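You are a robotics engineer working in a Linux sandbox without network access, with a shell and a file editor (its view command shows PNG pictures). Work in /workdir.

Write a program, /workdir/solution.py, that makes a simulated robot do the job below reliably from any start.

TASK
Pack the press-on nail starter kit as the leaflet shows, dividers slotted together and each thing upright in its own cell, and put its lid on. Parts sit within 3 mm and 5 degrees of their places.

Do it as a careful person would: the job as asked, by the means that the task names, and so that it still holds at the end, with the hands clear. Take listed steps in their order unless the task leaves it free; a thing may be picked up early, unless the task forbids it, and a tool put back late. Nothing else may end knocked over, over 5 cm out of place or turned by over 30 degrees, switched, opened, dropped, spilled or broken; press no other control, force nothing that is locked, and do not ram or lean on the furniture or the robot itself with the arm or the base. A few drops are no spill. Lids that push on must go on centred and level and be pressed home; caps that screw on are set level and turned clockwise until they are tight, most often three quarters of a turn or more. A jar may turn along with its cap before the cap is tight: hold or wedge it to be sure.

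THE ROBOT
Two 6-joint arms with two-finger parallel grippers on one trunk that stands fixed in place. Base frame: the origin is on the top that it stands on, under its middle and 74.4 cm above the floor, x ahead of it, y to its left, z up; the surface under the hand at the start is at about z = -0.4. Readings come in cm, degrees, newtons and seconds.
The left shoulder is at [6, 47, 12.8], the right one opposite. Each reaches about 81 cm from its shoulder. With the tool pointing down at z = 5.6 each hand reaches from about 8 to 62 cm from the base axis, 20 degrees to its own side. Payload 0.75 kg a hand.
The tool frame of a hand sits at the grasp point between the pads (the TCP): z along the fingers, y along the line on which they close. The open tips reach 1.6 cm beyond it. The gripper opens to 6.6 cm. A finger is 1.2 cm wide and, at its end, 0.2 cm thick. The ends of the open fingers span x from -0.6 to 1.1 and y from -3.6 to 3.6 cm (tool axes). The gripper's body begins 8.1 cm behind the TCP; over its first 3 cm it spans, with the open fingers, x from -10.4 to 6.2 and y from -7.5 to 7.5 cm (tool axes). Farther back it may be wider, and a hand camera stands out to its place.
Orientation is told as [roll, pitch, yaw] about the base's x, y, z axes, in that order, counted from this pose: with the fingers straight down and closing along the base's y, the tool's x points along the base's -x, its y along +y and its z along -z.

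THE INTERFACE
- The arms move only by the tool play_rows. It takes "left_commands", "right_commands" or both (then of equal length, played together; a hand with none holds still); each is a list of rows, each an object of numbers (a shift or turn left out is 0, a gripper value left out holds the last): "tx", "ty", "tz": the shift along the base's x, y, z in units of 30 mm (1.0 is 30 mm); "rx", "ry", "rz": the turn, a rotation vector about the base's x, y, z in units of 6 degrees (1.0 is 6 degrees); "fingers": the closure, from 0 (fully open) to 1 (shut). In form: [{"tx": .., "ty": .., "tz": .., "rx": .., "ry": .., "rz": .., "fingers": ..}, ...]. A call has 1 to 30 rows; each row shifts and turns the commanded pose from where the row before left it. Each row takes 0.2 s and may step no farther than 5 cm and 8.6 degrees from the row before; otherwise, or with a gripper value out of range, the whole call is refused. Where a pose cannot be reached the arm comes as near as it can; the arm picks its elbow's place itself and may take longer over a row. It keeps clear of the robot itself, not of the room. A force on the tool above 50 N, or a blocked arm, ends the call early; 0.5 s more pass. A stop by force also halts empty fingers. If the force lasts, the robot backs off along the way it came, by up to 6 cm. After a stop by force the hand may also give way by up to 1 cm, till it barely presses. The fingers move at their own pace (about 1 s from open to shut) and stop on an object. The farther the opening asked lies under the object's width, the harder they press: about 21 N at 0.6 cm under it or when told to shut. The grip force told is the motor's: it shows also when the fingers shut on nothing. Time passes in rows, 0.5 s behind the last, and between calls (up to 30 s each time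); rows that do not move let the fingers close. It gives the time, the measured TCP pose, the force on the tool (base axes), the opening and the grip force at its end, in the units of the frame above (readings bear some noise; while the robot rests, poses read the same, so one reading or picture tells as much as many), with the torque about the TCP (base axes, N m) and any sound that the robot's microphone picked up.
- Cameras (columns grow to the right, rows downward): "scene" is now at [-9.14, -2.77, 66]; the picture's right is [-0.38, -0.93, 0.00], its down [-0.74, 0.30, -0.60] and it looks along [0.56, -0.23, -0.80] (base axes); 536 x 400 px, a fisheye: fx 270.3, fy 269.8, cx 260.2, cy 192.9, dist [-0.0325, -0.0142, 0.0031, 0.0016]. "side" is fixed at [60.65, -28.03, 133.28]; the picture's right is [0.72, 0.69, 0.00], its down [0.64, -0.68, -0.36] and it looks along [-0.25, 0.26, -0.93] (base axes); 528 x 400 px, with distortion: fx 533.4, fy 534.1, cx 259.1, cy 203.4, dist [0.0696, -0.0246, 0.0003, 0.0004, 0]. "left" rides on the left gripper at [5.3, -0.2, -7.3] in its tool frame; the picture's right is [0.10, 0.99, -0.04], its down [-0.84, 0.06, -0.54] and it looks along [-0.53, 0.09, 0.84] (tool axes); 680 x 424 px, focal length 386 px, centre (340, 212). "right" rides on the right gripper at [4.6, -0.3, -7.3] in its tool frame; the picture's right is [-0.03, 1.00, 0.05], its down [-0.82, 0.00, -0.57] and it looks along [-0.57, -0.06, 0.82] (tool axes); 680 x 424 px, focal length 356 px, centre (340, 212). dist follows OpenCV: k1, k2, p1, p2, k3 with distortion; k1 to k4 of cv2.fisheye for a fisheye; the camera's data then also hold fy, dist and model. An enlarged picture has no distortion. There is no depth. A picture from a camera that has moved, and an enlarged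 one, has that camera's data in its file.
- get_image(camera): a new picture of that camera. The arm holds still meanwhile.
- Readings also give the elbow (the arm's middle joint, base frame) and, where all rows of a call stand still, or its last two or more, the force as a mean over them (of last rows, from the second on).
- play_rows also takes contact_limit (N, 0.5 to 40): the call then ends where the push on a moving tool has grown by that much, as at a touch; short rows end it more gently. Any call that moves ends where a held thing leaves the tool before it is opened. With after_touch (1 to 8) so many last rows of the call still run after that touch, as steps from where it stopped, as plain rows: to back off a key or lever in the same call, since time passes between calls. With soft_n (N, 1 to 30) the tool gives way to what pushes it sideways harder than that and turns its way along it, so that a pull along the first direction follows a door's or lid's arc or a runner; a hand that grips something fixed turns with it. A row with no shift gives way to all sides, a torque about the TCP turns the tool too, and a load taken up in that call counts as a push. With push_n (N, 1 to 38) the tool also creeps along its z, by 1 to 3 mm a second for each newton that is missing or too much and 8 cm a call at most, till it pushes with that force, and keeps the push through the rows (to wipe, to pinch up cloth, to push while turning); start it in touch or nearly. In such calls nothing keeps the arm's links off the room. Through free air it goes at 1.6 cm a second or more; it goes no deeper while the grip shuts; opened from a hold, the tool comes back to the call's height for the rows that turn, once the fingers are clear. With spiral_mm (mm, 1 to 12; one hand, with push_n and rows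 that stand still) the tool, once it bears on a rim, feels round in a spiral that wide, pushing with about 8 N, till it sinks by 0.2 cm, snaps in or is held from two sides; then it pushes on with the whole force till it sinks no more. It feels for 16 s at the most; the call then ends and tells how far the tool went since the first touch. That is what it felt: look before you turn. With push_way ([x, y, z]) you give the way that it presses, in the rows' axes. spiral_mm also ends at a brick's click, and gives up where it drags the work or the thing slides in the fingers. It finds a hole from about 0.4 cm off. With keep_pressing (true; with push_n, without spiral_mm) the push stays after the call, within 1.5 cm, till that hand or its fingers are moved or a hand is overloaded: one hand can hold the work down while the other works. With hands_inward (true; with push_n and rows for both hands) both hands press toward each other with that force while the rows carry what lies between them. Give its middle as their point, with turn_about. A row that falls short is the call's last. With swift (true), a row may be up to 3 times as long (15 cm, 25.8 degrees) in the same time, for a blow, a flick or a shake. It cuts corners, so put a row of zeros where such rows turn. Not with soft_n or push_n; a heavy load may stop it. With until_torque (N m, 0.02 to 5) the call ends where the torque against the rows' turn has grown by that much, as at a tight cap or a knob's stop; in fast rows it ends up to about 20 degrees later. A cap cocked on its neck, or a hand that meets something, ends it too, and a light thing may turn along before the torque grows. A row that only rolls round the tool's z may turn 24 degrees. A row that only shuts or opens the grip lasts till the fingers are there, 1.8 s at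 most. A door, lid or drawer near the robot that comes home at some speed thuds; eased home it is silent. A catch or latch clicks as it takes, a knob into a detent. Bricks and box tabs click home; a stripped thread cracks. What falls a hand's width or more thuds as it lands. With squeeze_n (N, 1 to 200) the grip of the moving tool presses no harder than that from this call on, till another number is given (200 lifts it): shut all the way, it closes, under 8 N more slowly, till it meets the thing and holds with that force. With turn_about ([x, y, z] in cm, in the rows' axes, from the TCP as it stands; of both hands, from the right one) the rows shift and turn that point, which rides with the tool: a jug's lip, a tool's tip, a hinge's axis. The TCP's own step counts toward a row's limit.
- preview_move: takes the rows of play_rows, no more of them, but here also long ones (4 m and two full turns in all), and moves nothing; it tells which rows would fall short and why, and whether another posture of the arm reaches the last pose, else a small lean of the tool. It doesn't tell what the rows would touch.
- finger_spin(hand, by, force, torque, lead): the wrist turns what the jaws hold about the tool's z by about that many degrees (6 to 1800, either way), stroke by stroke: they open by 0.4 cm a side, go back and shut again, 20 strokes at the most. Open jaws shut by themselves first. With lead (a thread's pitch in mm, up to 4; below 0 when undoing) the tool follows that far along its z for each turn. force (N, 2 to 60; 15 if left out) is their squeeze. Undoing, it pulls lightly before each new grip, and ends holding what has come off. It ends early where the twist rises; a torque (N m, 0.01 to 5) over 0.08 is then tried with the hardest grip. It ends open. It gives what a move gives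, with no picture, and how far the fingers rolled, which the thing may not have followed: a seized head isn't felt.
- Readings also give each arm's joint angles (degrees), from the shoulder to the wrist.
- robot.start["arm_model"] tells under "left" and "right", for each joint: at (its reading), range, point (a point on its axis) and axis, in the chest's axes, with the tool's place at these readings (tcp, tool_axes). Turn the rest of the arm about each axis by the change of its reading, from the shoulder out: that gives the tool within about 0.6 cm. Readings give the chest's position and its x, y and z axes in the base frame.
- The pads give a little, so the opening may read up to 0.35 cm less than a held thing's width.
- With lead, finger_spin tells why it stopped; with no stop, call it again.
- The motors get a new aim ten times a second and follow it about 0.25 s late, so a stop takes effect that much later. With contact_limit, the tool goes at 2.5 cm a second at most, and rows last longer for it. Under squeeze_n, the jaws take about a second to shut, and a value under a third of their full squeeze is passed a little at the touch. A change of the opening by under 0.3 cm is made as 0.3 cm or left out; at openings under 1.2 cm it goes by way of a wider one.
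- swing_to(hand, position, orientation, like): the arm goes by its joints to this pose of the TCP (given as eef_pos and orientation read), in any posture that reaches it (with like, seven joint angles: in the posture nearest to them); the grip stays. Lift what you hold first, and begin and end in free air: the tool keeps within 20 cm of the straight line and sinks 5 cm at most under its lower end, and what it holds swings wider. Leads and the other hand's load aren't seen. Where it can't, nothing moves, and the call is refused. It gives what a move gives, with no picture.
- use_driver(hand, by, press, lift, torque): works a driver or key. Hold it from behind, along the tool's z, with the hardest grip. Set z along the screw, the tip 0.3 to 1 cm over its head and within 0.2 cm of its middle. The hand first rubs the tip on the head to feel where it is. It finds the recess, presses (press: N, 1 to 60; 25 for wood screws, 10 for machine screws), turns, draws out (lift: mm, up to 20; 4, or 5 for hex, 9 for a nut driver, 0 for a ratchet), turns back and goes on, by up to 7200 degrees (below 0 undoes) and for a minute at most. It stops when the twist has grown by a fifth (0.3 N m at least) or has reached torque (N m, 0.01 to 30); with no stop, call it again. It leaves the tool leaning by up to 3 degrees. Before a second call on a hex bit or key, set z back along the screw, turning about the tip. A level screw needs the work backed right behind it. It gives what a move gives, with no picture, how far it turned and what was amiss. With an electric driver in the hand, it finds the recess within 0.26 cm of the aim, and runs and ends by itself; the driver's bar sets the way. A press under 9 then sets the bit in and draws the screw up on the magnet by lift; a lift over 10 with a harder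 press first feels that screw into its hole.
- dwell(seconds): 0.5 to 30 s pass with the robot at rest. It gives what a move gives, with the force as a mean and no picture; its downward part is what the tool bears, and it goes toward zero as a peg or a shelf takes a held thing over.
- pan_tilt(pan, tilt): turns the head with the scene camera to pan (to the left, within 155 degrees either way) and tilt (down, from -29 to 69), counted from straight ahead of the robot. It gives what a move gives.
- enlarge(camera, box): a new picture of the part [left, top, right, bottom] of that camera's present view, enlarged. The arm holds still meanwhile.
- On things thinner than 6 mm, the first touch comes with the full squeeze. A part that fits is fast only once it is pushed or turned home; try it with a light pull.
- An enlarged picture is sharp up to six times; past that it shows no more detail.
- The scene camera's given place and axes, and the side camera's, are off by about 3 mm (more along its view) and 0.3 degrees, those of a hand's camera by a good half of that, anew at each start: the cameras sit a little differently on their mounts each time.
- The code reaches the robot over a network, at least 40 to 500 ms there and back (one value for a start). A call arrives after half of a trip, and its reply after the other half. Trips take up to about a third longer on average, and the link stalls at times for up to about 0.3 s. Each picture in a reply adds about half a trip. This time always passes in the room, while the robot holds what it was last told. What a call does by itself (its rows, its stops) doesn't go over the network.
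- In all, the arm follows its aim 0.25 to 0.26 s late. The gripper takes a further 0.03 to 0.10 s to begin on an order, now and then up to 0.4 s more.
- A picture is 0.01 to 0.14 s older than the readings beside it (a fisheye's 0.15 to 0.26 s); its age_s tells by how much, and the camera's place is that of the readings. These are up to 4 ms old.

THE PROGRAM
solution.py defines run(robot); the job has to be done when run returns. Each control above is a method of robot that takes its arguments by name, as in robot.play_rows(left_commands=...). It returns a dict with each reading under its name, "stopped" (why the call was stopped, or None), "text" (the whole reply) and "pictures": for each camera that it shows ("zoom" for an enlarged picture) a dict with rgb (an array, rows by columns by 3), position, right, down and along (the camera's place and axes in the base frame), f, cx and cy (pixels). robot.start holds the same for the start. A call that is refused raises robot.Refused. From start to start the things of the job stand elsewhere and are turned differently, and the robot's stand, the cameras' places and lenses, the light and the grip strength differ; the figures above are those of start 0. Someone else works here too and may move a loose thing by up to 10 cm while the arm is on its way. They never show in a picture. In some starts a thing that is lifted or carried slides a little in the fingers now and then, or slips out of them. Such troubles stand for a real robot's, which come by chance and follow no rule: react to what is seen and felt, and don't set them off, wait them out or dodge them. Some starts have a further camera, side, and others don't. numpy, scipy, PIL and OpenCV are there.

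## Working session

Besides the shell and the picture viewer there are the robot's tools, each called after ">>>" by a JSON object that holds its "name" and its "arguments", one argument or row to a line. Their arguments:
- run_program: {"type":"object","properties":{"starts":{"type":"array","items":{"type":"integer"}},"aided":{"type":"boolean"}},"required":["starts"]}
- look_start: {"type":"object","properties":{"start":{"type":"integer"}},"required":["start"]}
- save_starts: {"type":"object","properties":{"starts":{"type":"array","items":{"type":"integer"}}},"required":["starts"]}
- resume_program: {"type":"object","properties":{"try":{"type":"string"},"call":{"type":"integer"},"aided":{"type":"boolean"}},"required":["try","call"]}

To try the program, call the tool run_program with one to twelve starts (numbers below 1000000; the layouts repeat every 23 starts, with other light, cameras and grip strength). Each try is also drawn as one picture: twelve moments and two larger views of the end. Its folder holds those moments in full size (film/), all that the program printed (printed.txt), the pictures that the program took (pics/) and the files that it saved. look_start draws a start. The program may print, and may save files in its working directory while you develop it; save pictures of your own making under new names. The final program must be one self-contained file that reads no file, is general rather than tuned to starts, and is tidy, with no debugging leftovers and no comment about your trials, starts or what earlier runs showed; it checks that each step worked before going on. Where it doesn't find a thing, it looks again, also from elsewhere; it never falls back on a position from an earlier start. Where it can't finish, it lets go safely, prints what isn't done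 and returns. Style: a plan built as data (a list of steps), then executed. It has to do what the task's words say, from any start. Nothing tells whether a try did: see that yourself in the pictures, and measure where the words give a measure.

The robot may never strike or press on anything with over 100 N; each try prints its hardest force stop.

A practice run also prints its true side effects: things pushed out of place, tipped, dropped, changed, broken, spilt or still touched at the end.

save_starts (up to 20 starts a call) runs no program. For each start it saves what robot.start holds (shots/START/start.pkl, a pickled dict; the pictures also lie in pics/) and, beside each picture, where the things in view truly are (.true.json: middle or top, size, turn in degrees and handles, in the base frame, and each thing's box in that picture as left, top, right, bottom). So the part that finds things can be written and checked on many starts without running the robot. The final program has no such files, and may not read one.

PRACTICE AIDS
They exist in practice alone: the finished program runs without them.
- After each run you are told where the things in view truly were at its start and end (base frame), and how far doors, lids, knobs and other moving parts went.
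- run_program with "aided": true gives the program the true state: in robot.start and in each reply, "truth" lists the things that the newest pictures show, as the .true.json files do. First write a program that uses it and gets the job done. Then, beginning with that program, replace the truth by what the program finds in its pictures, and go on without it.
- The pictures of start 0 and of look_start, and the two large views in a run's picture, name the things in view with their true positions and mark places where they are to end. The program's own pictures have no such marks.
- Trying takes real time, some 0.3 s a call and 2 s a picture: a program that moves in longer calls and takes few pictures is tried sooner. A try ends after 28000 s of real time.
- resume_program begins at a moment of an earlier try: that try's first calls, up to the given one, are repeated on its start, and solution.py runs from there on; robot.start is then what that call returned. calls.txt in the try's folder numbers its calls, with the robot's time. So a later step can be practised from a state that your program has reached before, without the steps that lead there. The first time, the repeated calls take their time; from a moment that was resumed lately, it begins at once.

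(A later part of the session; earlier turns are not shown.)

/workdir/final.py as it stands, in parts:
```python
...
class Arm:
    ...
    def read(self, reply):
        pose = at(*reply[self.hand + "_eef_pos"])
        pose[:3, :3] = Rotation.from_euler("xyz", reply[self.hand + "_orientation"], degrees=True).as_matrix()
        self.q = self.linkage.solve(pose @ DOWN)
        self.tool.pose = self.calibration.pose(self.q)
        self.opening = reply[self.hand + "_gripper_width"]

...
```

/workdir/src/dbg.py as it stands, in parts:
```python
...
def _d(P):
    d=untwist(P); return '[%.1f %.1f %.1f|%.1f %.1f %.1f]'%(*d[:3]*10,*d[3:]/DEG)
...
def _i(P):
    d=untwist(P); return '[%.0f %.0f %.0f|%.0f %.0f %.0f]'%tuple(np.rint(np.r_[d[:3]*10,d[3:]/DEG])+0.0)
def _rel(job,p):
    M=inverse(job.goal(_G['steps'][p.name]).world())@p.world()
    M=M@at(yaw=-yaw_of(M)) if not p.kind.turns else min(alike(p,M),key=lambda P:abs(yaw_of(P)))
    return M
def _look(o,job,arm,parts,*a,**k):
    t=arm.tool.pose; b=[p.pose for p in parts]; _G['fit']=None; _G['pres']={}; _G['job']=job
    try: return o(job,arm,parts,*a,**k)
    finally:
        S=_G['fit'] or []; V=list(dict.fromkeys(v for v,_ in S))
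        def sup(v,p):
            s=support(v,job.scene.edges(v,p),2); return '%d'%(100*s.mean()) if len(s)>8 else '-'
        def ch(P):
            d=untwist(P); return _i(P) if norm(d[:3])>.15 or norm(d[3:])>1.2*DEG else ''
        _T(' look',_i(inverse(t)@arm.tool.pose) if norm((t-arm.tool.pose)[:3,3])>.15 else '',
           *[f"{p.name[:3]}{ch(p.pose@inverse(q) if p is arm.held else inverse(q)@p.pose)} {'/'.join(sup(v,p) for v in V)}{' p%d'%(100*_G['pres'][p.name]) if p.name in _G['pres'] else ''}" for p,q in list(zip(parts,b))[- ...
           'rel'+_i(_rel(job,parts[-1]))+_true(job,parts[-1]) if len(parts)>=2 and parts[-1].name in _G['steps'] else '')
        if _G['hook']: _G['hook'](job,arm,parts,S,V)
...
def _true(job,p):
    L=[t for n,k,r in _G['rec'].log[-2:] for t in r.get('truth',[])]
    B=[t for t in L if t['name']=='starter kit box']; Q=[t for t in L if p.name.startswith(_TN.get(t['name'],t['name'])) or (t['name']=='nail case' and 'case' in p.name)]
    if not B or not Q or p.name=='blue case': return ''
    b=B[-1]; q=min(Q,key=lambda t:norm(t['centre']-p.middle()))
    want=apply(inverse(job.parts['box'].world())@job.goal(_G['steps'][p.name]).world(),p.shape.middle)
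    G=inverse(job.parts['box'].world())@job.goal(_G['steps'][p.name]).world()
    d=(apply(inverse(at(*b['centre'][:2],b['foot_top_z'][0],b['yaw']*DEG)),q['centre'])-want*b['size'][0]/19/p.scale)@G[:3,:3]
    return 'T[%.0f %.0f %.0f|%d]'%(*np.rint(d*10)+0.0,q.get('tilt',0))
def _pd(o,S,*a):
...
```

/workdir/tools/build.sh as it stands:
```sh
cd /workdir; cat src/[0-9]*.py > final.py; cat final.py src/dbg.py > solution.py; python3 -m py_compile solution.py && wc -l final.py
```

```bash
cd /workdir && cat tools/bias.py; cat tools/snap.py; cat tools/replay.py; cat src/30_vision.py
```

```text
import sys,re,numpy as np,collections
A=collections.defaultdict(list)
for d in sys.argv[1:]:
    prev=None
    for l in open(d+'/trace.txt'):
        w=l.split()
        if w[1]=='STEP': n=w[2][:3]; prev=None; st='held'
        if w[1]=='letgo':
            st='free'
            if prev is not None: A[(g,'held')].append(prev)
        m=re.search(r'rel\[(\S+) (\S+) (\S+)\|.*T\[(\S+) (\S+) (\S+)\|',l)
        if m:
            g='back' if n in 'glu oil lot' else 'front' if n in 'bas top rem gli' else n
            v=np.array(m.groups(),float); prev=v if np.abs(v[:2]).max()<6 else None
            if st=='free' and prev is not None: A[(g,'free')].append(v)
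np.set_printoptions(precision=1,suppress=True)
for k in sorted(A):
    v=np.array(A[k]); print(k,len(v),'est',v[:,:2].mean(0),'true',v[:,3:5].mean(0),'true-est',(v[:,3:]-v[:,:3]).mean(0),'sd',(v[:,3:]-v[:,:3]).std(0))
"""snap.py runs/X ... : stores the job's state and views before each look / stock-taking in cache/X/. load(file, module) gives them back under new code."""
import sys,pickle,os,types,copy,glob,numpy as np; sys.path.insert(0,'/workdir/tools')
from replay import Fake,Stop,draw,save
def module(path='/workdir/solution.py'):
    m=types.ModuleType('sol'); sys.modules['sol']=m; exec(compile(open(path).read(),'sol','exec'),m.__dict__); return m
class P(pickle.Pickler):
    def persistent_id(s,o):
        n=type(o).__name__
        if n in ('_Rec','Fake','Imprint'): return ('none',)
        if n=='Kind': return ('kind',[k for k,v in sys.modules['sol'].KINDS.items() if v is o][0])
        if n=='Shape': return ('none',)
        if isinstance(o,np.ndarray) and o.dtype==np.float32 and o.size>1e5: return ('arr',o.astype('f2').tobytes(),o.shape)
class U(pickle.Unpickler):
    def persistent_load(s,i):
        return None if i[0]=='none' else sys.modules['sol'].KINDS[i[1]] if i[0]=='kind' else np.frombuffer(i[1],'f2').reshape(i[2]).astype('f4')
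_S={}
def load(f):
    d=U(open(f,'rb')).load(); m=sys.modules['sol']
    for p in d['job'].parts.values():
        k=(p.name,p.scale)
        if k not in _S: _S[k]={a:b for a,b in vars(m.Part(*k)).items() if a not in('pose','parent')}
        vars(p).update(_S[k])
    for k,v in m.Scene().tones.items(): d['job'].scene.tones.setdefault(k,v)
    vars(d['job']).setdefault('astray',set()); vars(d['job']).setdefault('uncalibrated',set())
    if 'hand' in d: d['job'].head_view=lambda *a:d['head']; d['job'].hand_view=lambda *a:d['hand']
    m._G['steps']=d['steps']; m._G['rec']=types.SimpleNamespace(log=[('',{},{})]*(d['i']-1)+[('',{},{'truth':d['truth']})]*2); m._G['trace']=[]
    return d
def files(pat,kind='look'): return sorted(glob.glob(f'/workdir/cache/{pat}/*_{kind}*.pkl'))
if __name__=='__main__':
  for d in sys.argv[1:]:
    out='/workdir/cache/'+os.path.basename(d); os.makedirs(out,exist_ok=True)
    m=module(d+'/solution.py'); rec=m._G['rec']=m._Rec(Fake(d,None)); look=m.Bench.look; over=m.Bench.overview
    def dump(tag,**k):
        i=len(rec.log)-1; P(open(f'{out}/{i:04d}_{tag}.pkl','wb')).dump(dict(i=i,steps=m._G['steps'],truth=[t for n,_,r in rec.log[-(7 if tag=='stock' else 2):] for t in r.get('truth',[])],**k))
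    def nl(job,arm,parts,*a,**k):
        head,hand=job.head_view(parts),job.hand_view(arm); ref=job.head.reference; job.head.reference=None
        dump('look_'+('held' if arm.held else 'free')+str(len(parts))+'_'+parts[-1].name.replace(' ',''),job=job,arm=arm,parts=parts,a=a,k=k,head=head,hand=hand); job.head.reference=ref
        job.head_view=lambda *a:head; job.hand_view=lambda *a:hand
        try: return look(job,arm,parts,*a,**k)
        finally: del job.head_view,job.hand_view
    def no(job):
        v=over(job)
        if job.scene.bodies: dump('stock',job=job,view=v)
        return v
    m.Bench.look=nl; m.Bench.overview=no
    try: m._run(rec)
    except (Stop,Exception) as e: print(d,repr(e))
"""replay(rundir, stop=None, hook=None) -> namespace of the run's own solution.py, fed with logged replies"""
import sys,pickle,glob,os,cv2,numpy as np
sys.path.insert(0,'/workdir/tools'); from mont import mont
class Stop(BaseException): pass
class Fake:
    class Refused(Exception): pass
    def __init__(s,d,stop):
        s.log=pickle.load(open(d+'/log.pkl','rb')); s.i=0; s.stop=stop; s.d=d
        s.files=sorted([f for f in glob.glob(d+'/pics/*.png') if not os.path.basename(f).startswith('000_')],key=lambda f:int(os.path.basename(f).split('_')[0])); s.start=s.reply(0)
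    def reply(s,i):
        r=dict(s.log[i][2]); r['pictures']={c:{**p,'rgb':cv2.imread(s.files.pop(0) if i else f'{s.d}/pics/000_{c}.png')[:,:,::-1].copy()} for c,p in r.get('pictures',{}).items()}
        return r
    def __getattr__(s,n):
        def f(**kw):
            s.i+=1
            if s.i>=len(s.log) or (s.stop and s.i>s.stop): raise Stop
            if s.log[s.i][0]!=n: print('DIVERGED at',s.i,n,s.log[s.i][0]); raise Stop
            if 'refused' in s.log[s.i][2]: raise s.Refused(s.log[s.i][2]['refused'])
            return s.reply(s.i)
        return f
def replay(d,stop=None,hook=None,src=None,pre=None):
    G={'__name__':'sol'}; exec(compile(open(src or d+'/solution.py').read(),'sol','exec'),G)
    rec=G['_G']['rec']=G['_Rec'](Fake(d,stop))
    if hook: G['_G']['hook']=lambda *a:hook(G,len(rec.log)-1,*a)
    if pre: pre(G)
    try: G['_run'](rec)
    except Stop: pass
    except G['Trouble'] as e: print('trouble',e)
    return G
def draw(G,scene,v,bodies,sc=1,crop=None):
    im=cv2.resize(np.clip(v.rgb[:,:,::-1],0,255).astype('u1'),None,fx=sc,fy=sc)
    cs,_=cv2.findContours(cv2.resize((v.clear<.5).astype('u1'),None,fx=sc,fy=sc),cv2.RETR_LIST,cv2.CHAIN_APPROX_SIMPLE); cv2.drawContours(im,cs,-1,(0,255,255),1)
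    for b in bodies:
        e=scene.edges(v,b); s=G['support'](v,e)
        for p,q in zip(G['placed'](v,e)[1],s): cv2.circle(im,tuple(int(x) for x in np.rint(((p+.5)*sc-.5)*8)),8,(0,255,0) if q>.3 else (255,0,0),-1,cv2.LINE_AA,3)
    return im
def save(ims,cols=2,sc=1,labels=None): cv2.imwrite('/workdir/pics/m.png',mont(ims,cols,sc,labels)); print('written')
if __name__=='__main__':
    d=sys.argv[1]; want=[int(x) for x in sys.argv[2].split(',')]; sc=float(sys.argv[3]) if len(sys.argv)>3 else .8; ims=[]
    def hook(G,i,job,arm,parts,S,V):
        if i in want:
            for v in V: ims.append(draw(G,job.scene,v,[p for u,p in S if u is v]))
    replay(d,max(want),hook); save(ims,2,sc)


# ---------------------------------------------------------------- edge fitting

# From log RGB to (brightness, red against green, yellow against blue). Differences
# of these do not depend on a camera's exposure or colour cast.
TONE = np.array([[0.3, 0.3, 0.3], [0.71, -0.71, 0.0], [0.41, 0.41, -0.82]], np.float32)
SIDE_SHADE = 0.68
# The change of tone for each cm of depth inside the box, once its dividers are in.
BOX_SHADE = (-0.1, 0.01, 0.008)
PIXEL_NOISE = 1.5
MAP_CORNER, MAP_SIZE, MAP_CELL = np.array([0.0, -52.0]), np.array([74.0, 104.0]), 0.5


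def tone(rgb):
    return np.log(np.asarray(rgb, np.float32) + 12) @ TONE.T


def tones_of(material, glare=0.0, hue=0.0):
    """The tones of a material's top and side, washed out by some glare and turned in hue."""
    rgb = np.outer((1, SIDE_SHADE), COLOURS[material]) * (1 + glare / 2) + 20 * glare
    return apply(twist([0, 0, 0, hue, 0, 0]), tone(np.minimum(rgb, 245))).astype(np.float32)


class View(Body):
    """A pinhole picture together with the frame of its camera."""

    def __init__(self, picture):
        pose = at(*picture["position"])
        axes = np.array([picture["right"], picture["down"], picture["along"]]).T
        pose[:3, :3] = Rotation.from_matrix(axes).as_matrix()
        super().__init__(pose)
        self.f, self.centre = picture["f"], np.array([picture["cx"], picture["cy"]]) - 0.5
        self.rgb = cv2.GaussianBlur(picture["rgb"].astype(np.float32), (0, 0), 0.7)
        self.size = np.array(self.rgb.shape[1::-1])
        self.clear = np.ones(self.rgb.shape[:2], np.float32)

    def project(self, points):
        local = apply(inverse(self.world()), points)
        return local[..., :2] / np.maximum(local[..., 2:], 0.2) * self.f + self.centre

    def rays(self, pixels):
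        flat = (pixels - self.centre) / self.f
        return unit(np.concatenate([flat, np.ones_like(flat[..., :1])], -1)) @ self.world()[:3, :3].T

    def on_plane(self, pixels, z):
        eye, rays = self.world()[:3, 3], self.rays(pixels)
        return eye + rays * (z - eye[2]) / np.minimum(rays[..., 2:], -0.05)

    def hide(self, points, margin):
        """Marks what lies behind the hull of these points as not to be used."""
        hull = cv2.convexHull(np.clip(self.project(points), -2e4, 2e4).astype(np.int32))
        cv2.fillConvexPoly(self.clear, hull, 0)
        cv2.polylines(self.clear, [hull], True, 0, 2 * int(margin) + 1)


def lookup(image, pixels):
    """Bilinear samples of an image at an array of pixels; 0 outside it."""
    flat = pixels.reshape(-1, 2).astype(np.float32)
    grid = np.resize(flat, (len(flat) // 1000 + 1, 1000, 2))
    values = cv2.remap(image, grid, None, cv2.INTER_LINEAR)
    return values.reshape(-1, *image.shape[2:])[:len(flat)].reshape(*pixels.shape[:-1], *image.shape[2:])


Edges = namedtuple("Edges", "body local along step")


def edge_points(view, body, spacing):
    """Evenly spread points on the outlines and sharp creases of a body's solids."""
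    eye = apply(inverse(body.world()), view.world()[:3, 3])
    shape = body.seen_from(eye)
    a, b = shape.points[shape.ends[:, 0]], shape.points[shape.ends[:, 1]]
    facing = (np.einsum("efk,ek->ef", shape.normals, eye - a) > 0).sum(1)
    sharp = (shape.normals[:, 0] * shape.normals[:, 1]).sum(1) < 0.45
    length = norm(b - a) * ((facing == 1) | ((facing == 2) & sharp))
    length *= norm(np.cross(unit(b - a), unit(eye - a)))
    total = np.cumsum(length)
    gap = spacing * norm(eye - shape.middle) / view.f
    marks = np.arange(gap / 2, total[-1], gap)
    edge = np.searchsorted(total, marks)
    share = ((total[edge] - marks) / length[edge])[:, None]
    return b[edge] + (a - b)[edge] * share, unit(b - a)[edge]


def across(view, points, along):
    """Pixels of points on edges, and the edges' normals in the picture."""
    pixels = view.project(points)
    tangent = unit(view.project(points + 0.01 * along) - pixels)
    return pixels, tangent[:, ::-1] * [1, -1]


def agreement(seen, step):
    """0 to 1: how well a seen step of tone matches the expected one, whose brightness is a bit uncertain."""
    light = np.clip(seen[..., 0], step[..., 0] - 0.08, step[..., 0] + 0.08)
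    size, wanted = norm(seen), np.sqrt(light ** 2 + step[..., 1] ** 2 + step[..., 2] ** 2)
    along = seen[..., 0] * light + seen[..., 1] * step[..., 1] + seen[..., 2] * step[..., 2]
    return (np.maximum(along, 0) / (wanted + 1e-6)) ** 2 / (size ** 2 + (0.03 + 0.2 * wanted) ** 2)


class Scene:
    """What stands on the table, and the tones in which each material shows on top and at the side."""

    def __init__(self):
        self.bodies = []
        self.table = -0.5
        self.tones = {material: tones_of(material) for material in COLOURS}
        self.ground = None

    def ground_tone(self, points):
        cells = np.clip((points[:, :2] - MAP_CORNER) / MAP_CELL, 0, np.array(self.ground.shape[1::-1]) - 1)
        return lookup(self.ground, cells)

    def render(self, view, pixels, bodies):
        """Distance and expected tone at these pixels."""
        eye, rays = view.world()[:3, 3], view.rays(pixels)
        depth = np.full(len(rays), np.inf)
        tones = self.ground_tone(view.on_plane(pixels, self.table))
        for body in bodies:
            near = np.flatnonzero(norm(np.cross(rays, body.middle() - eye)) < body.shape.radius)
            if len(near):
                pose = body.world()
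                origin = apply(inverse(pose), eye)
                reach, solid, normal = body.seen_from(origin).cast(origin, rays[near] @ pose[:3, :3])
                hit = reach < depth[near]
                top, side = np.stack([self.tones[m] for m in body.shape.materials], 1)[:, solid[hit]]
                side[:, 0] += body.lit
                level = np.maximum(normal[hit] @ pose[2, :3], 0)[:, None]
                depth[near[hit]], tones[near[hit]] = reach[hit], side + (top - side) * level
        for box in {body for body in self.bodies + bodies if body.name == "box"}:
            x, y, z = apply(inverse(box.world()), eye + rays * np.minimum(depth, 200)[:, None]).T / box.scale
            inside = (abs(x) < 9.3) & (abs(y) < 4.7) & (0 < z) & (z < RIM)
            tones += np.outer((RIM - z) * inside, BOX_SHADE) * min(0.2 + 0.16 * len(self.load(box)), 1)
        return depth, tones

    def edges(self, view, body, spacing=5.0):
        """The body's edge points that show in a view, with the step of tone across each."""
        local, along = edge_points(view, body, spacing)
        pose = body.world()
        points = apply(pose, local)
        pixels, normal = across(view, points, along @ pose[:3, :3].T)
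        keep = np.flatnonzero(lookup(view.clear, pixels) > 0.99)
        sides = np.vstack([pixels[keep] - 1.3 * normal[keep], pixels[keep] + 1.3 * normal[keep]])
        bodies = self.bodies + [body] * (body not in self.bodies)
        depth, tones = self.render(view, sides, bodies)
        beyond = depth.reshape(2, -1) - norm(points[keep] - view.world()[:3, 3])
        step = tones[len(keep):] - tones[:len(keep)]
        shows = (np.abs(beyond).min(0) < 0.5) & (beyond.min(0) > -0.8) & (norm(step) > 0.1)
        keep = keep[shows]
        return Edges(body, local[keep], along[keep], step[shows])

    def load(self, body):
        """The body and all that rides on it."""
        return [body] + [other for other in self.bodies if other is not body and other.rides_on(body)]

    def others(self, body):
        return [other for other in self.bodies if not other.rides_on(body)]

    def bulk(self, body):
        """The body and those of its load that are about as large."""
        return [other for other in self.load(body) if other.shape.radius > 0.9 * body.shape.radius]

    def all_edges(self, view, body, spacing):
        """The edges of a body's bulk, in the body's frame."""
        columns = []
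        for other in self.bulk(body):
            edges, pose = self.edges(view, other, spacing), inverse(body.world()) @ other.world()
            columns.append((apply(pose, edges.local), edges.along @ pose[:3, :3].T, edges.step))
        return Edges(body, *map(np.vstack, zip(*columns)))


def placed(view, edges):
    pose = edges.body.world()
    points = apply(pose, edges.local)
    return (points, *across(view, points, edges.along @ pose[:3, :3].T))


def match(view, edges, reach):
    """For each edge point: the best pixel within reach along its normal, the normal, a score."""
    _, pixels, normal = placed(view, edges)
    offsets = np.arange(-int(reach) - 3, int(reach) + 4)
    line = pixels[:, None] + normal[:, None] * offsets[:, None]
    aside = (normal[:, ::-1] * [1.5, -1.5])[:, None]
    rgb = (lookup(view.rgb, line - aside) + lookup(view.rgb, line) + lookup(view.rgb, line + aside)) / 3
    clear = np.minimum(lookup(view.clear, line - aside), lookup(view.clear, line + aside)) > 0.99
    tones = tone(rgb)
    change = rgb[:, 2:] - rgb[:, :-2]
    slope = norm(change - 0.5 * change.mean(2, keepdims=True))
    left, mid, right = slope[:, :-2], slope[:, 1:-1], slope[:, 2:]
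    score = agreement(tones[:, 4:] - tones[:, :-4], edges.step[:, None])
    score *= (mid >= left) & (mid > right) & clear[:, 4:] & clear[:, :-4]
    place = offsets[2:-2] + np.clip(0.5 * (right - left) / np.maximum(2 * mid - left - right, 1e-6), -1, 1)
    best = np.arange(len(pixels)), (score * np.exp(-(place / (reach + 0.5)) ** 2)).argmax(1)
    return pixels + normal * place[best][:, None], normal, score[best]


def support(view, edges, within=1.5):
    """0 to 1 for each edge point: how clearly the picture shows it where it is expected."""
    if not len(edges.local):
        return np.zeros(0)
    found, _, score = match(view, edges, within)
    return score * (norm(found - placed(view, edges)[1]) < within)


def clarity(scene, views, bodies, few=5):
    """The mean support of these bodies' edges in these views; middling if only a few points are in sight."""
    supports = [support(view, scene.edges(view, body), 2) for view in views for body in bodies]
    return np.mean(np.hstack([0.4] * few + supports))


def spread(body, shift, height, tilt, yaw):
    """A covariance in the body's own axes, from spreads that are told in the room's."""
    axes = block_diag(*[body.world()[:3, :3]] * 2)
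    return axes.T @ np.diag(np.maximum([shift, shift, height, tilt, tilt, yaw], 1e-4) ** 2) @ axes


def fit(scene, sights, free, reaches=(8, 5, 3, 2), priors=None):
    """Moves the free bodies until the models' edges lie on those in the pictures.

    sights lists (view, body) pairs; free gives for each body the covariance of its pose about
    its prior, along and about its own axes. Returns the covariances after the fit.
    """
    priors = {body: body.pose for body in free} | (priors or {})
    normal_matrix = stiffness = np.linalg.inv(block_diag(*free.values()))
    for turn, reach in enumerate(reaches):
        if turn % 2 == 0:
            seen = [(view, scene.edges(view, body)) for view, body in sights]
        matches = [(view, edges, *match(view, edges, reach)) for view, edges in seen if len(edges.local)]
        for width in (0.7 * reach, 0.5 * reach, 0.35 * reach):
            normal_matrix = stiffness.copy()
            pull = stiffness @ np.concatenate([untwist(inverse(body.pose) @ priors[body]) for body in free])
            for view, edges, found, normal, score in matches:
                points, pixels, _ = placed(view, edges)
                camera = view.world()
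                inward = -((pixels - view.centre) * normal).sum(1, keepdims=True)
                gradient = np.hstack([view.f * normal, inward]) @ camera[:3, :3].T
                gradient /= ((points - camera[:3, 3]) @ camera[:3, 2])[:, None]
                columns = []
                for body in free:
                    sign, pose = edges.body.rides_on(body) - view.rides_on(body), body.world()
                    columns += [sign * gradient @ pose[:3, :3],
                                sign * np.cross(points - pose[:3, 3], gradient) @ pose[:3, :3]]
                jacobian = np.hstack(columns)
                miss = ((found - pixels) * normal).sum(1)
                weight = score / (1 + (miss / width) ** 2) ** 2 / PIXEL_NOISE ** 2
                normal_matrix += jacobian.T @ (jacobian * weight[:, None])
                pull += jacobian.T @ (weight * miss)
            for body, step in zip(free, np.linalg.solve(normal_matrix, pull).reshape(-1, 6)):
                body.pose = body.pose @ twist(step)
    covariance = np.linalg.inv(normal_matrix)
    return {body: covariance[6 * k:6 * k + 6, 6 * k:6 * k + 6] for k, body in enumerate(free)}


def slopes(view, blur):
    """The change of tone to the right and downward at each pixel, scaled to a step's height."""
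    tones = cv2.GaussianBlur(tone(view.rgb), (0, 0), blur)
    clear = cv2.erode(view.clear, np.ones((2 * int(blur) + 3,) * 2, np.uint8), borderValue=0)
    down, right = np.gradient(tones, axis=(0, 1))
    return np.stack([right, down], 2) * (2.8 * blur * clear)[..., None, None]


def edge_scores(slope_map, pixels, normal, step):
    """Mean agreement of edge points with a picture, for each of several sets of pixels."""
    spots = np.rint(pixels).astype(int)
    height, width = slope_map.shape[:2]
    there = slope_map[np.clip(spots[..., 1], 0, height - 1), np.clip(spots[..., 0], 0, width - 1)]
    normal = normal.astype(np.float32)
    return agreement(there[:, :, 0] * normal[:, :1] + there[:, :, 1] * normal[:, 1:], step).mean(1)


def square_grid(reach, pitch):
    line = pitch * np.arange(-int(reach / pitch), int(reach / pitch) + 1)
    return np.stack(np.meshgrid(line, line), -1).reshape(-1, 2)


def swivel(scene, view, bodies, angle):
    """Turns a hand camera's tool, by up to an angle, to where the bodies' edges agree best."""
    slope_map = slopes(view, 2.5)
    seen = [scene.edges(view, body, 12) for body in bodies]
    _, pixels, normal = (np.vstack(column) for column in zip(*[placed(view, edges) for edges in seen]))
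    step = np.vstack([edges.step for edges in seen])
    shifts = square_grid(angle * view.f, 4)
    best = (0, np.zeros(3))
    for roll in np.unique(square_grid(angle, 1.5 * DEG)) if len(step) else []:
        spin = at(yaw=roll)[:2, :2]
        rolled = (pixels - view.centre) @ spin.T + view.centre
        scores = edge_scores(slope_map, rolled + shifts[:, None], normal @ spin.T, step)
        if scores.max() > best[0]:
            right, down = shifts[scores.argmax()] / view.f
            best = (scores.max(), [0.9 * down, -0.9 * right, -roll])
    view.parent.pose = view.world() @ twist([0, 0, 0, *best[1]]) @ inverse(view.pose)
```

```bash
cd /workdir && cp final.py final_030.py && python3 tools/bias.py runs/02[5-7]_* 2>&1 | tail -20; python3 - <<'E'
p='/workdir/src/dbg.py'
s=open(p).read()
s=s.replace("'rel'+_i(_rel(job,parts[-1]))","'rel'+_d(_rel(job,parts[-1]))").replace("'T[%.0f %.0f %.0f|%d]'%(*np.rint(d*10)+0.0,","'T[%.1f %.1f %.1f|%d]'%(*d*10,")
open(p,'w').write(s)
E
sh tools/build.sh
```

```text
('lon', 'free') 22 est [0. 0.] true [0.3 0.4] true-est [0.3 0.4 0.2] sd [0.7 0.6 0.5]
('lon', 'held') 22 est [-0.1  0. ] true [0.1 0.1] true-est [ 0.2  0.  -0.3] sd [0.6 0.6 0.9]
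('sho', 'free') 67 est [0. 0.] true [ 0.4 -0.1] true-est [ 0.4 -0.1  0.8] sd [0.6 0.6 3.4]
('sho', 'held') 67 est [-0.5 -0.1] true [ 0.2 -0. ] true-est [ 0.7  0.  -0. ] sd [1.6 0.6 2.8]
2126 final.py
```

>>> {"name": "run_program", "arguments": {
  "starts": [150,151,152,153,154,158],
  "aided": true
}}

```text
start 150: the program ran to its end; ended at 969 s after 640 calls; force stops 0; side effects: none; picture: runs/031_start150/film.png
truly, at the start (base frame, cm): starter kit box middle [34.3, 2.7, 2.6], turned -62.0 degrees; long divider middle [19.0, 24.7, 1.6], turned 101.0 degrees; short divider middle [24.5, 22.6, 1.6], turned -103.0 degrees; upper tier middle [46.4, -23.7, 1.5], turned 104.0 degrees; short divider middle [26.5, 33.3, 1.6], turned -79.0 degrees; short divider middle [27.6, 22.5, 1.6], turned 56.0 degrees; bow lid middle [35.1, -25.6, 1.9], turned 104.0 degrees; mini glue bottle middle [41.3, 21.5, 2.7], turned -79.0 degrees; mini oil bottle middle [52.1, 35.0, 2.1], turned -88.0 degrees; mini buffer block middle [37.3, 25.9, 2.7], turned -91.0 degrees; mini lotion bottle middle [38.0, 39.4, 2.7], turned -79.0 degrees; base coat bottle middle [34.2, 21.1, 2.7], turned -56.0 degrees; top coat bottle middle [31.6, 38.2, 2.7], turned -79.0 degrees; mini remover bottle middle [39.1, 33.5, 2.7], turned -79.0 degrees; glitter vial middle [32.6, 27.9, 2.7], turned 112.0 degrees; nail case middle [22.6, -2.4, 1.0], turned -88.0 degrees
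truly, at the end (base frame, cm): starter kit box middle [35.0, 2.6, 2.6], turned -62.0 degrees; long divider middle [35.0, 2.6, 1.4], turned -62.0 degrees; short divider middle [37.1, -1.2, 1.4], turned -152.0 degrees; upper tier middle [35.0, 2.6, 6.7], turned 118.0 degrees; short divider middle [32.9, 6.5, 1.4], turned -152.0 degrees; short divider middle [35.0, 2.6, 1.4], turned 28.0 degrees; bow lid middle [35.0, 2.6, 8.4], turned 117.0 degrees; mini glue bottle middle [34.0, 9.5, 2.5], turned -50.0 degrees; mini oil bottle middle [36.0, 5.6, 2.5], turned -134.0 degrees; mini buffer block middle [37.9, 1.6, 2.5], turned -61.0 degrees; mini lotion bottle middle [40.1, -2.2, 2.5], turned -111.0 degrees; base coat bottle middle [30.1, 7.3, 2.5], turned -73.0 degrees; top coat bottle middle [32.2, 3.5, 2.5], turned -67.0 degrees; mini remover bottle middle [34.2, -0.3, 2.5], turned -21.0 degrees; glitter vial middle [36.2, -4.1, 2.5], turned -174.0 degrees; nail case middle [33.1, 6.4, 6.9], turned -63.0 degrees
wall 1138 cpu 107

start 151: the program ran to its end; ended at 872 s after 600 calls; force stops 0; side effects: none; picture: runs/031_start151/film.png
truly, at the start (base frame, cm): starter kit box middle [38.7, 1.1, 2.8], turned -93.0 degrees; long divider middle [28.7, 25.3, 1.7], turned 81.0 degrees; short divider middle [32.6, 20.2, 1.7], turned 81.0 degrees; upper tier middle [25.7, -25.5, 1.7], turned -89.0 degrees; short divider middle [39.1, 31.2, 1.7], turned -99.0 degrees; short divider middle [37.2, 19.4, 1.7], turned 81.0 degrees; bow lid middle [40.4, -25.3, 2.1], turned -95.0 degrees; mini glue bottle middle [49.6, 14.3, 2.9], turned -99.0 degrees; mini oil bottle middle [42.2, 26.8, 2.9], turned -107.0 degrees; mini buffer block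 middle [42.0, 15.7, 2.9], turned -70.0 degrees; mini lotion bottle middle [52.6, 33.2, 2.9], turned -99.0 degrees; base coat bottle middle [45.1, 21.7, 2.9], turned 122.0 degrees; top coat bottle middle [46.0, 34.2, 2.9], turned -99.0 degrees; mini remover bottle middle [63.6, 24.0, 2.3], turned -71.0 degrees; glitter vial middle [49.4, 18.9, 2.9], turned -77.0 degrees; nail case middle [25.1, 6.5, 1.1], turned -101.0 degrees
truly, at the end (base frame, cm): starter kit box middle [38.8, 0.9, 2.8], turned -93.0 degrees; long divider middle [38.8, 0.9, 1.5], turned 87.0 degrees; short divider middle [38.5, -3.7, 1.5], turned -3.0 degrees; upper tier middle [38.7, 0.9, 7.1], turned -93.0 degrees; short divider middle [39.1, 5.5, 1.5], turned 177.0 degrees; short divider middle [38.8, 0.9, 1.5], turned -3.0 degrees; bow lid middle [38.7, 1.0, 8.8], turned 87.0 degrees; mini glue bottle middle [41.4, 7.6, 2.7], turned -102.0 degrees; mini oil bottle middle [41.2, 3.0, 2.7], turned -120.0 degrees; mini buffer block middle [40.9, -1.6, 2.7], turned -93.0 degrees; mini lotion bottle middle [40.6, -6.0, 2.7], turned -146.0 degrees; base coat bottle middle [37.0, 7.9, 2.7], turned 119.0 degrees; top coat bottle middle [36.6, 3.3, 2.7], turned -103.0 degrees; mini remover bottle middle [36.3, -1.3, 2.7], turned -58.0 degrees; glitter vial middle [36.1, -5.8, 2.7], turned -65.0 degrees; nail case middle [38.9, 5.3, 7.3], turned -93.0 degrees
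wall 1047 cpu 103

start 152: the program ran to its end; ended at 868 s after 621 calls; force stops 0; side effects: none; picture: runs/031_start152/film.png
truly, at the start (base frame, cm): starter kit box middle [31.1, -1.2, 2.3], turned -108.0 degrees; long divider middle [19.7, 23.1, 1.3], turned 89.0 degrees; short divider middle [23.2, 19.4, 1.3], turned 87.0 degrees; upper tier middle [37.1, -24.1, 1.3], turned 84.0 degrees; short divider middle [29.0, 30.2, 1.3], turned -91.0 degrees; short divider middle [28.3, 19.2, 1.3], turned -129.0 degrees; bow lid middle [24.1, -25.0, 1.7], turned 89.0 degrees; mini glue bottle middle [41.3, 15.3, 2.4], turned -91.0 degrees; mini oil bottle middle [35.0, 27.8, 2.4], turned -91.0 degrees; mini buffer block middle [35.6, 17.1, 2.4], turned 89.0 degrees; mini lotion bottle middle [56.4, 25.1, 1.8], turned -97.0 degrees; base coat bottle middle [42.2, 22.2, 2.4], turned 117.0 degrees; top coat bottle middle [35.2, 34.0, 2.4], turned -91.0 degrees; mini remover bottle middle [40.3, 26.5, 2.4], turned 78.0 degrees; glitter vial middle [35.6, 22.1, 2.4], turned 105.0 degrees; nail case middle [17.2, -4.8, 0.6], turned -88.0 degrees
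truly, at the end (base frame, cm): starter kit box middle [31.5, -1.6, 2.3], turned -109.0 degrees; long divider middle [31.5, -1.6, 1.1], turned 71.0 degrees; short divider middle [30.0, -5.8, 1.1], turned -19.0 degrees; upper tier middle [31.4, -1.5, 6.5], turned 71.0 degrees; short divider middle [33.0, 2.6, 1.1], turned 161.0 degrees; bow lid middle [31.4, -1.5, 8.2], turned -109.0 degrees; mini glue bottle middle [35.8, 4.1, 2.2], turned -20.0 degrees; mini oil bottle middle [34.4, -0.2, 2.2], turned -124.0 degrees; mini buffer block middle [33.0, -4.3, 2.2], turned 71.0 degrees; mini lotion bottle middle [31.5, -8.7, 2.2], turned -145.0 degrees; base coat bottle middle [31.7, 5.4, 2.2], turned 97.0 degrees; top coat bottle middle [30.3, 1.2, 2.2], turned -96.0 degrees; mini remover bottle middle [28.7, -3.0, 2.2], turned 60.0 degrees; glitter vial middle [27.3, -7.2, 2.2], turned 162.0 degrees; nail case middle [32.9, 2.6, 6.7], turned -109.0 degrees; nail case middle [30.1, -5.6, 6.7], turned -109.0 degrees
wall 1082 cpu 114

start 153: the program ran to its end; ended at 1136 s after 699 calls; force stops 0; side effects: none; picture: runs/031_start153/film.png
truly, at the start (base frame, cm): starter kit box middle [33.9, -5.4, 3.0], turned -104.0 degrees; long divider middle [25.6, 21.2, 1.9], turned 79.0 degrees; short divider middle [30.3, 15.8, 1.9], turned 78.0 degrees; upper tier middle [23.2, -26.6, 1.9], turned 88.0 degrees; short divider middle [36.1, 26.7, 1.9], turned -101.0 degrees; short divider middle [35.1, 14.6, 1.9], turned 72.0 degrees; bow lid middle [35.8, -30.2, 2.3], turned -98.0 degrees; mini glue bottle middle [45.9, 9.6, 3.1], turned -101.0 degrees; mini oil bottle middle [41.8, 23.3, 3.1], turned -101.0 degrees; mini buffer block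 middle [39.4, 12.0, 3.1], turned -20.0 degrees; mini lotion bottle middle [49.5, 28.2, 3.1], turned -101.0 degrees; base coat bottle middle [48.3, 15.4, 3.1], turned 14.0 degrees; top coat bottle middle [43.0, 29.5, 3.1], turned -101.0 degrees; mini remover bottle middle [49.1, 22.1, 3.1], turned -74.0 degrees; glitter vial middle [39.3, 17.3, 3.1], turned -151.0 degrees; nail case middle [16.0, -5.8, 1.3], turned -97.0 degrees
truly, at the end (base frame, cm): starter kit box middle [34.7, -5.9, 3.0], turned -104.0 degrees; long divider middle [34.8, -6.0, 1.7], turned 76.0 degrees; short divider middle [33.7, -10.3, 1.7], turned -14.0 degrees; upper tier middle [34.8, -5.9, 7.3], turned 76.0 degrees; short divider middle [35.9, -1.6, 1.7], turned 166.0 degrees; short divider middle [34.7, -5.9, 1.7], turned -14.0 degrees; bow lid middle [34.9, -6.0, 9.0], turned 76.0 degrees; mini glue bottle middle [38.5, 0.0, 2.9], turned -85.0 degrees; mini oil bottle middle [37.4, -4.4, 2.9], turned -146.0 degrees; mini buffer block middle [36.4, -8.6, 2.9], turned -14.0 degrees; mini lotion bottle middle [35.3, -13.3, 2.9], turned -176.0 degrees; base coat bottle middle [34.2, 1.4, 2.9], turned 13.0 degrees; top coat bottle middle [33.2, -3.3, 2.9], turned -130.0 degrees; mini remover bottle middle [32.1, -7.7, 2.9], turned -73.0 degrees; glitter vial middle [31.0, -12.0, 2.9], turned -106.0 degrees; nail case middle [35.9, -1.5, 7.5], turned -104.0 degrees
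wall 1294 cpu 111

start 154: the program ran to its end; ended at 1225 s after 750 calls; force stops 0; side effects: none; picture: runs/031_start154/film.png
truly, at the start (base frame, cm): starter kit box middle [38.0, -13.8, 3.2], turned -81.0 degrees; long divider middle [27.7, 12.6, 2.1], turned 82.0 degrees; short divider middle [31.4, 7.0, 2.1], turned 86.0 degrees; upper tier middle [44.3, -38.4, 2.1], turned 91.0 degrees; short divider middle [36.8, 18.1, 2.1], turned -94.0 degrees; short divider middle [35.7, 7.8, 2.1], turned -58.0 degrees; bow lid middle [30.0, -38.2, 2.4], turned 87.0 degrees; mini glue bottle middle [48.2, 2.7, 3.2], turned -94.0 degrees; mini oil bottle middle [58.0, 11.4, 2.6], turned -87.0 degrees; mini buffer block middle [43.1, 2.7, 3.2], turned -37.0 degrees; mini lotion bottle middle [49.6, 21.1, 3.2], turned -94.0 degrees; base coat bottle middle [38.9, 8.2, 3.2], turned -127.0 degrees; top coat bottle middle [43.1, 21.6, 3.2], turned -94.0 degrees; mini remover bottle middle [49.1, 14.9, 3.2], turned -94.0 degrees; glitter vial middle [47.8, 8.1, 3.2], turned -47.0 degrees; nail case middle [22.5, -18.9, 1.5], turned 88.0 degrees
truly, at the end (base frame, cm): starter kit box middle [37.9, -13.7, 3.2], turned -80.0 degrees; long divider middle [37.9, -13.7, 1.9], turned -80.0 degrees; short divider middle [38.6, -18.0, 1.9], turned 10.0 degrees; upper tier middle [37.8, -13.6, 7.3], turned 100.0 degrees; short divider middle [37.1, -9.3, 1.9], turned -170.0 degrees; short divider middle [37.9, -13.7, 1.9], turned 10.0 degrees; bow lid middle [37.9, -13.5, 9.0], turned 100.0 degrees; mini glue bottle middle [38.9, -6.7, 3.0], turned -85.0 degrees; mini oil bottle middle [39.8, -11.1, 3.0], turned -93.0 degrees; mini buffer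 block middle [40.4, -15.4, 3.0], turned -80.0 degrees; mini lotion bottle middle [41.2, -19.9, 3.0], turned -132.0 degrees; base coat bottle middle [34.7, -7.5, 3.0], turned 153.0 degrees; top coat bottle middle [35.3, -11.9, 3.0], turned -39.0 degrees; mini remover bottle middle [36.2, -16.3, 3.0], turned -98.0 degrees; glitter vial middle [36.9, -20.5, 3.0], turned 52.0 degrees; nail case middle [37.1, -9.4, 7.5], turned -80.0 degrees
wall 1415 cpu 132

start 158: the program ran to its end; ended at 802 s after 598 calls; force stops 0; side effects: none; picture: runs/031_start158/film.png
truly, at the start (base frame, cm): starter kit box middle [30.6, 0.7, 3.0], turned -93.0 degrees; long divider middle [17.3, 22.9, 1.9], turned 99.0 degrees; short divider middle [21.8, 20.2, 1.9], turned 97.0 degrees; upper tier middle [38.9, -24.1, 1.9], turned 104.0 degrees; short divider middle [24.4, 32.2, 1.9], turned -85.0 degrees; short divider middle [25.5, 20.5, 1.9], turned 95.0 degrees; bow lid middle [26.0, -24.7, 2.3], turned 99.0 degrees; mini glue bottle middle [38.6, 18.7, 3.1], turned -85.0 degrees; mini oil bottle middle [48.5, 30.0, 2.5], turned 175.0 degrees; mini buffer block middle [29.8, 27.6, 3.1], turned -69.0 degrees; mini lotion bottle middle [36.8, 37.4, 3.1], turned -85.0 degrees; base coat bottle middle [31.1, 18.3, 3.1], turned 26.0 degrees; top coat bottle middle [30.2, 36.8, 3.1], turned -85.0 degrees; mini remover bottle middle [37.4, 31.1, 3.1], turned -85.0 degrees; glitter vial middle [39.6, 23.8, 3.1], turned -35.0 degrees; nail case middle [17.8, 5.5, 1.3], turned -83.0 degrees
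truly, at the end (base frame, cm): starter kit box middle [31.4, 0.5, 3.0], turned -93.0 degrees; long divider middle [31.5, 0.5, 1.7], turned 87.0 degrees; short divider middle [31.3, -4.1, 1.7], turned -3.0 degrees; upper tier middle [31.4, 0.5, 7.3], turned 87.0 degrees; short divider middle [31.7, 5.0, 1.7], turned 177.0 degrees; short divider middle [31.5, 0.4, 1.7], turned -3.0 degrees; bow lid middle [31.3, 0.5, 8.9], turned -93.0 degrees; mini glue bottle middle [34.1, 7.1, 2.9], turned -88.0 degrees; mini buffer block middle [33.5, -1.9, 2.9], turned -92.0 degrees; mini lotion bottle middle [33.4, -6.3, 2.9], turned -147.0 degrees; base coat bottle middle [29.5, 7.2, 2.9], turned -22.0 degrees; top coat bottle middle [29.4, 2.7, 2.9], turned -86.0 degrees; mini remover bottle middle [29.1, -1.7, 2.9], turned -87.0 degrees; glitter vial middle [28.9, -6.1, 2.9], turned -52.0 degrees; nail case middle [31.7, 4.9, 7.5], turned -93.0 degrees; nail case middle [31.3, -3.9, 7.5], turned -93.0 degrees
wall 1019 cpu 107
```

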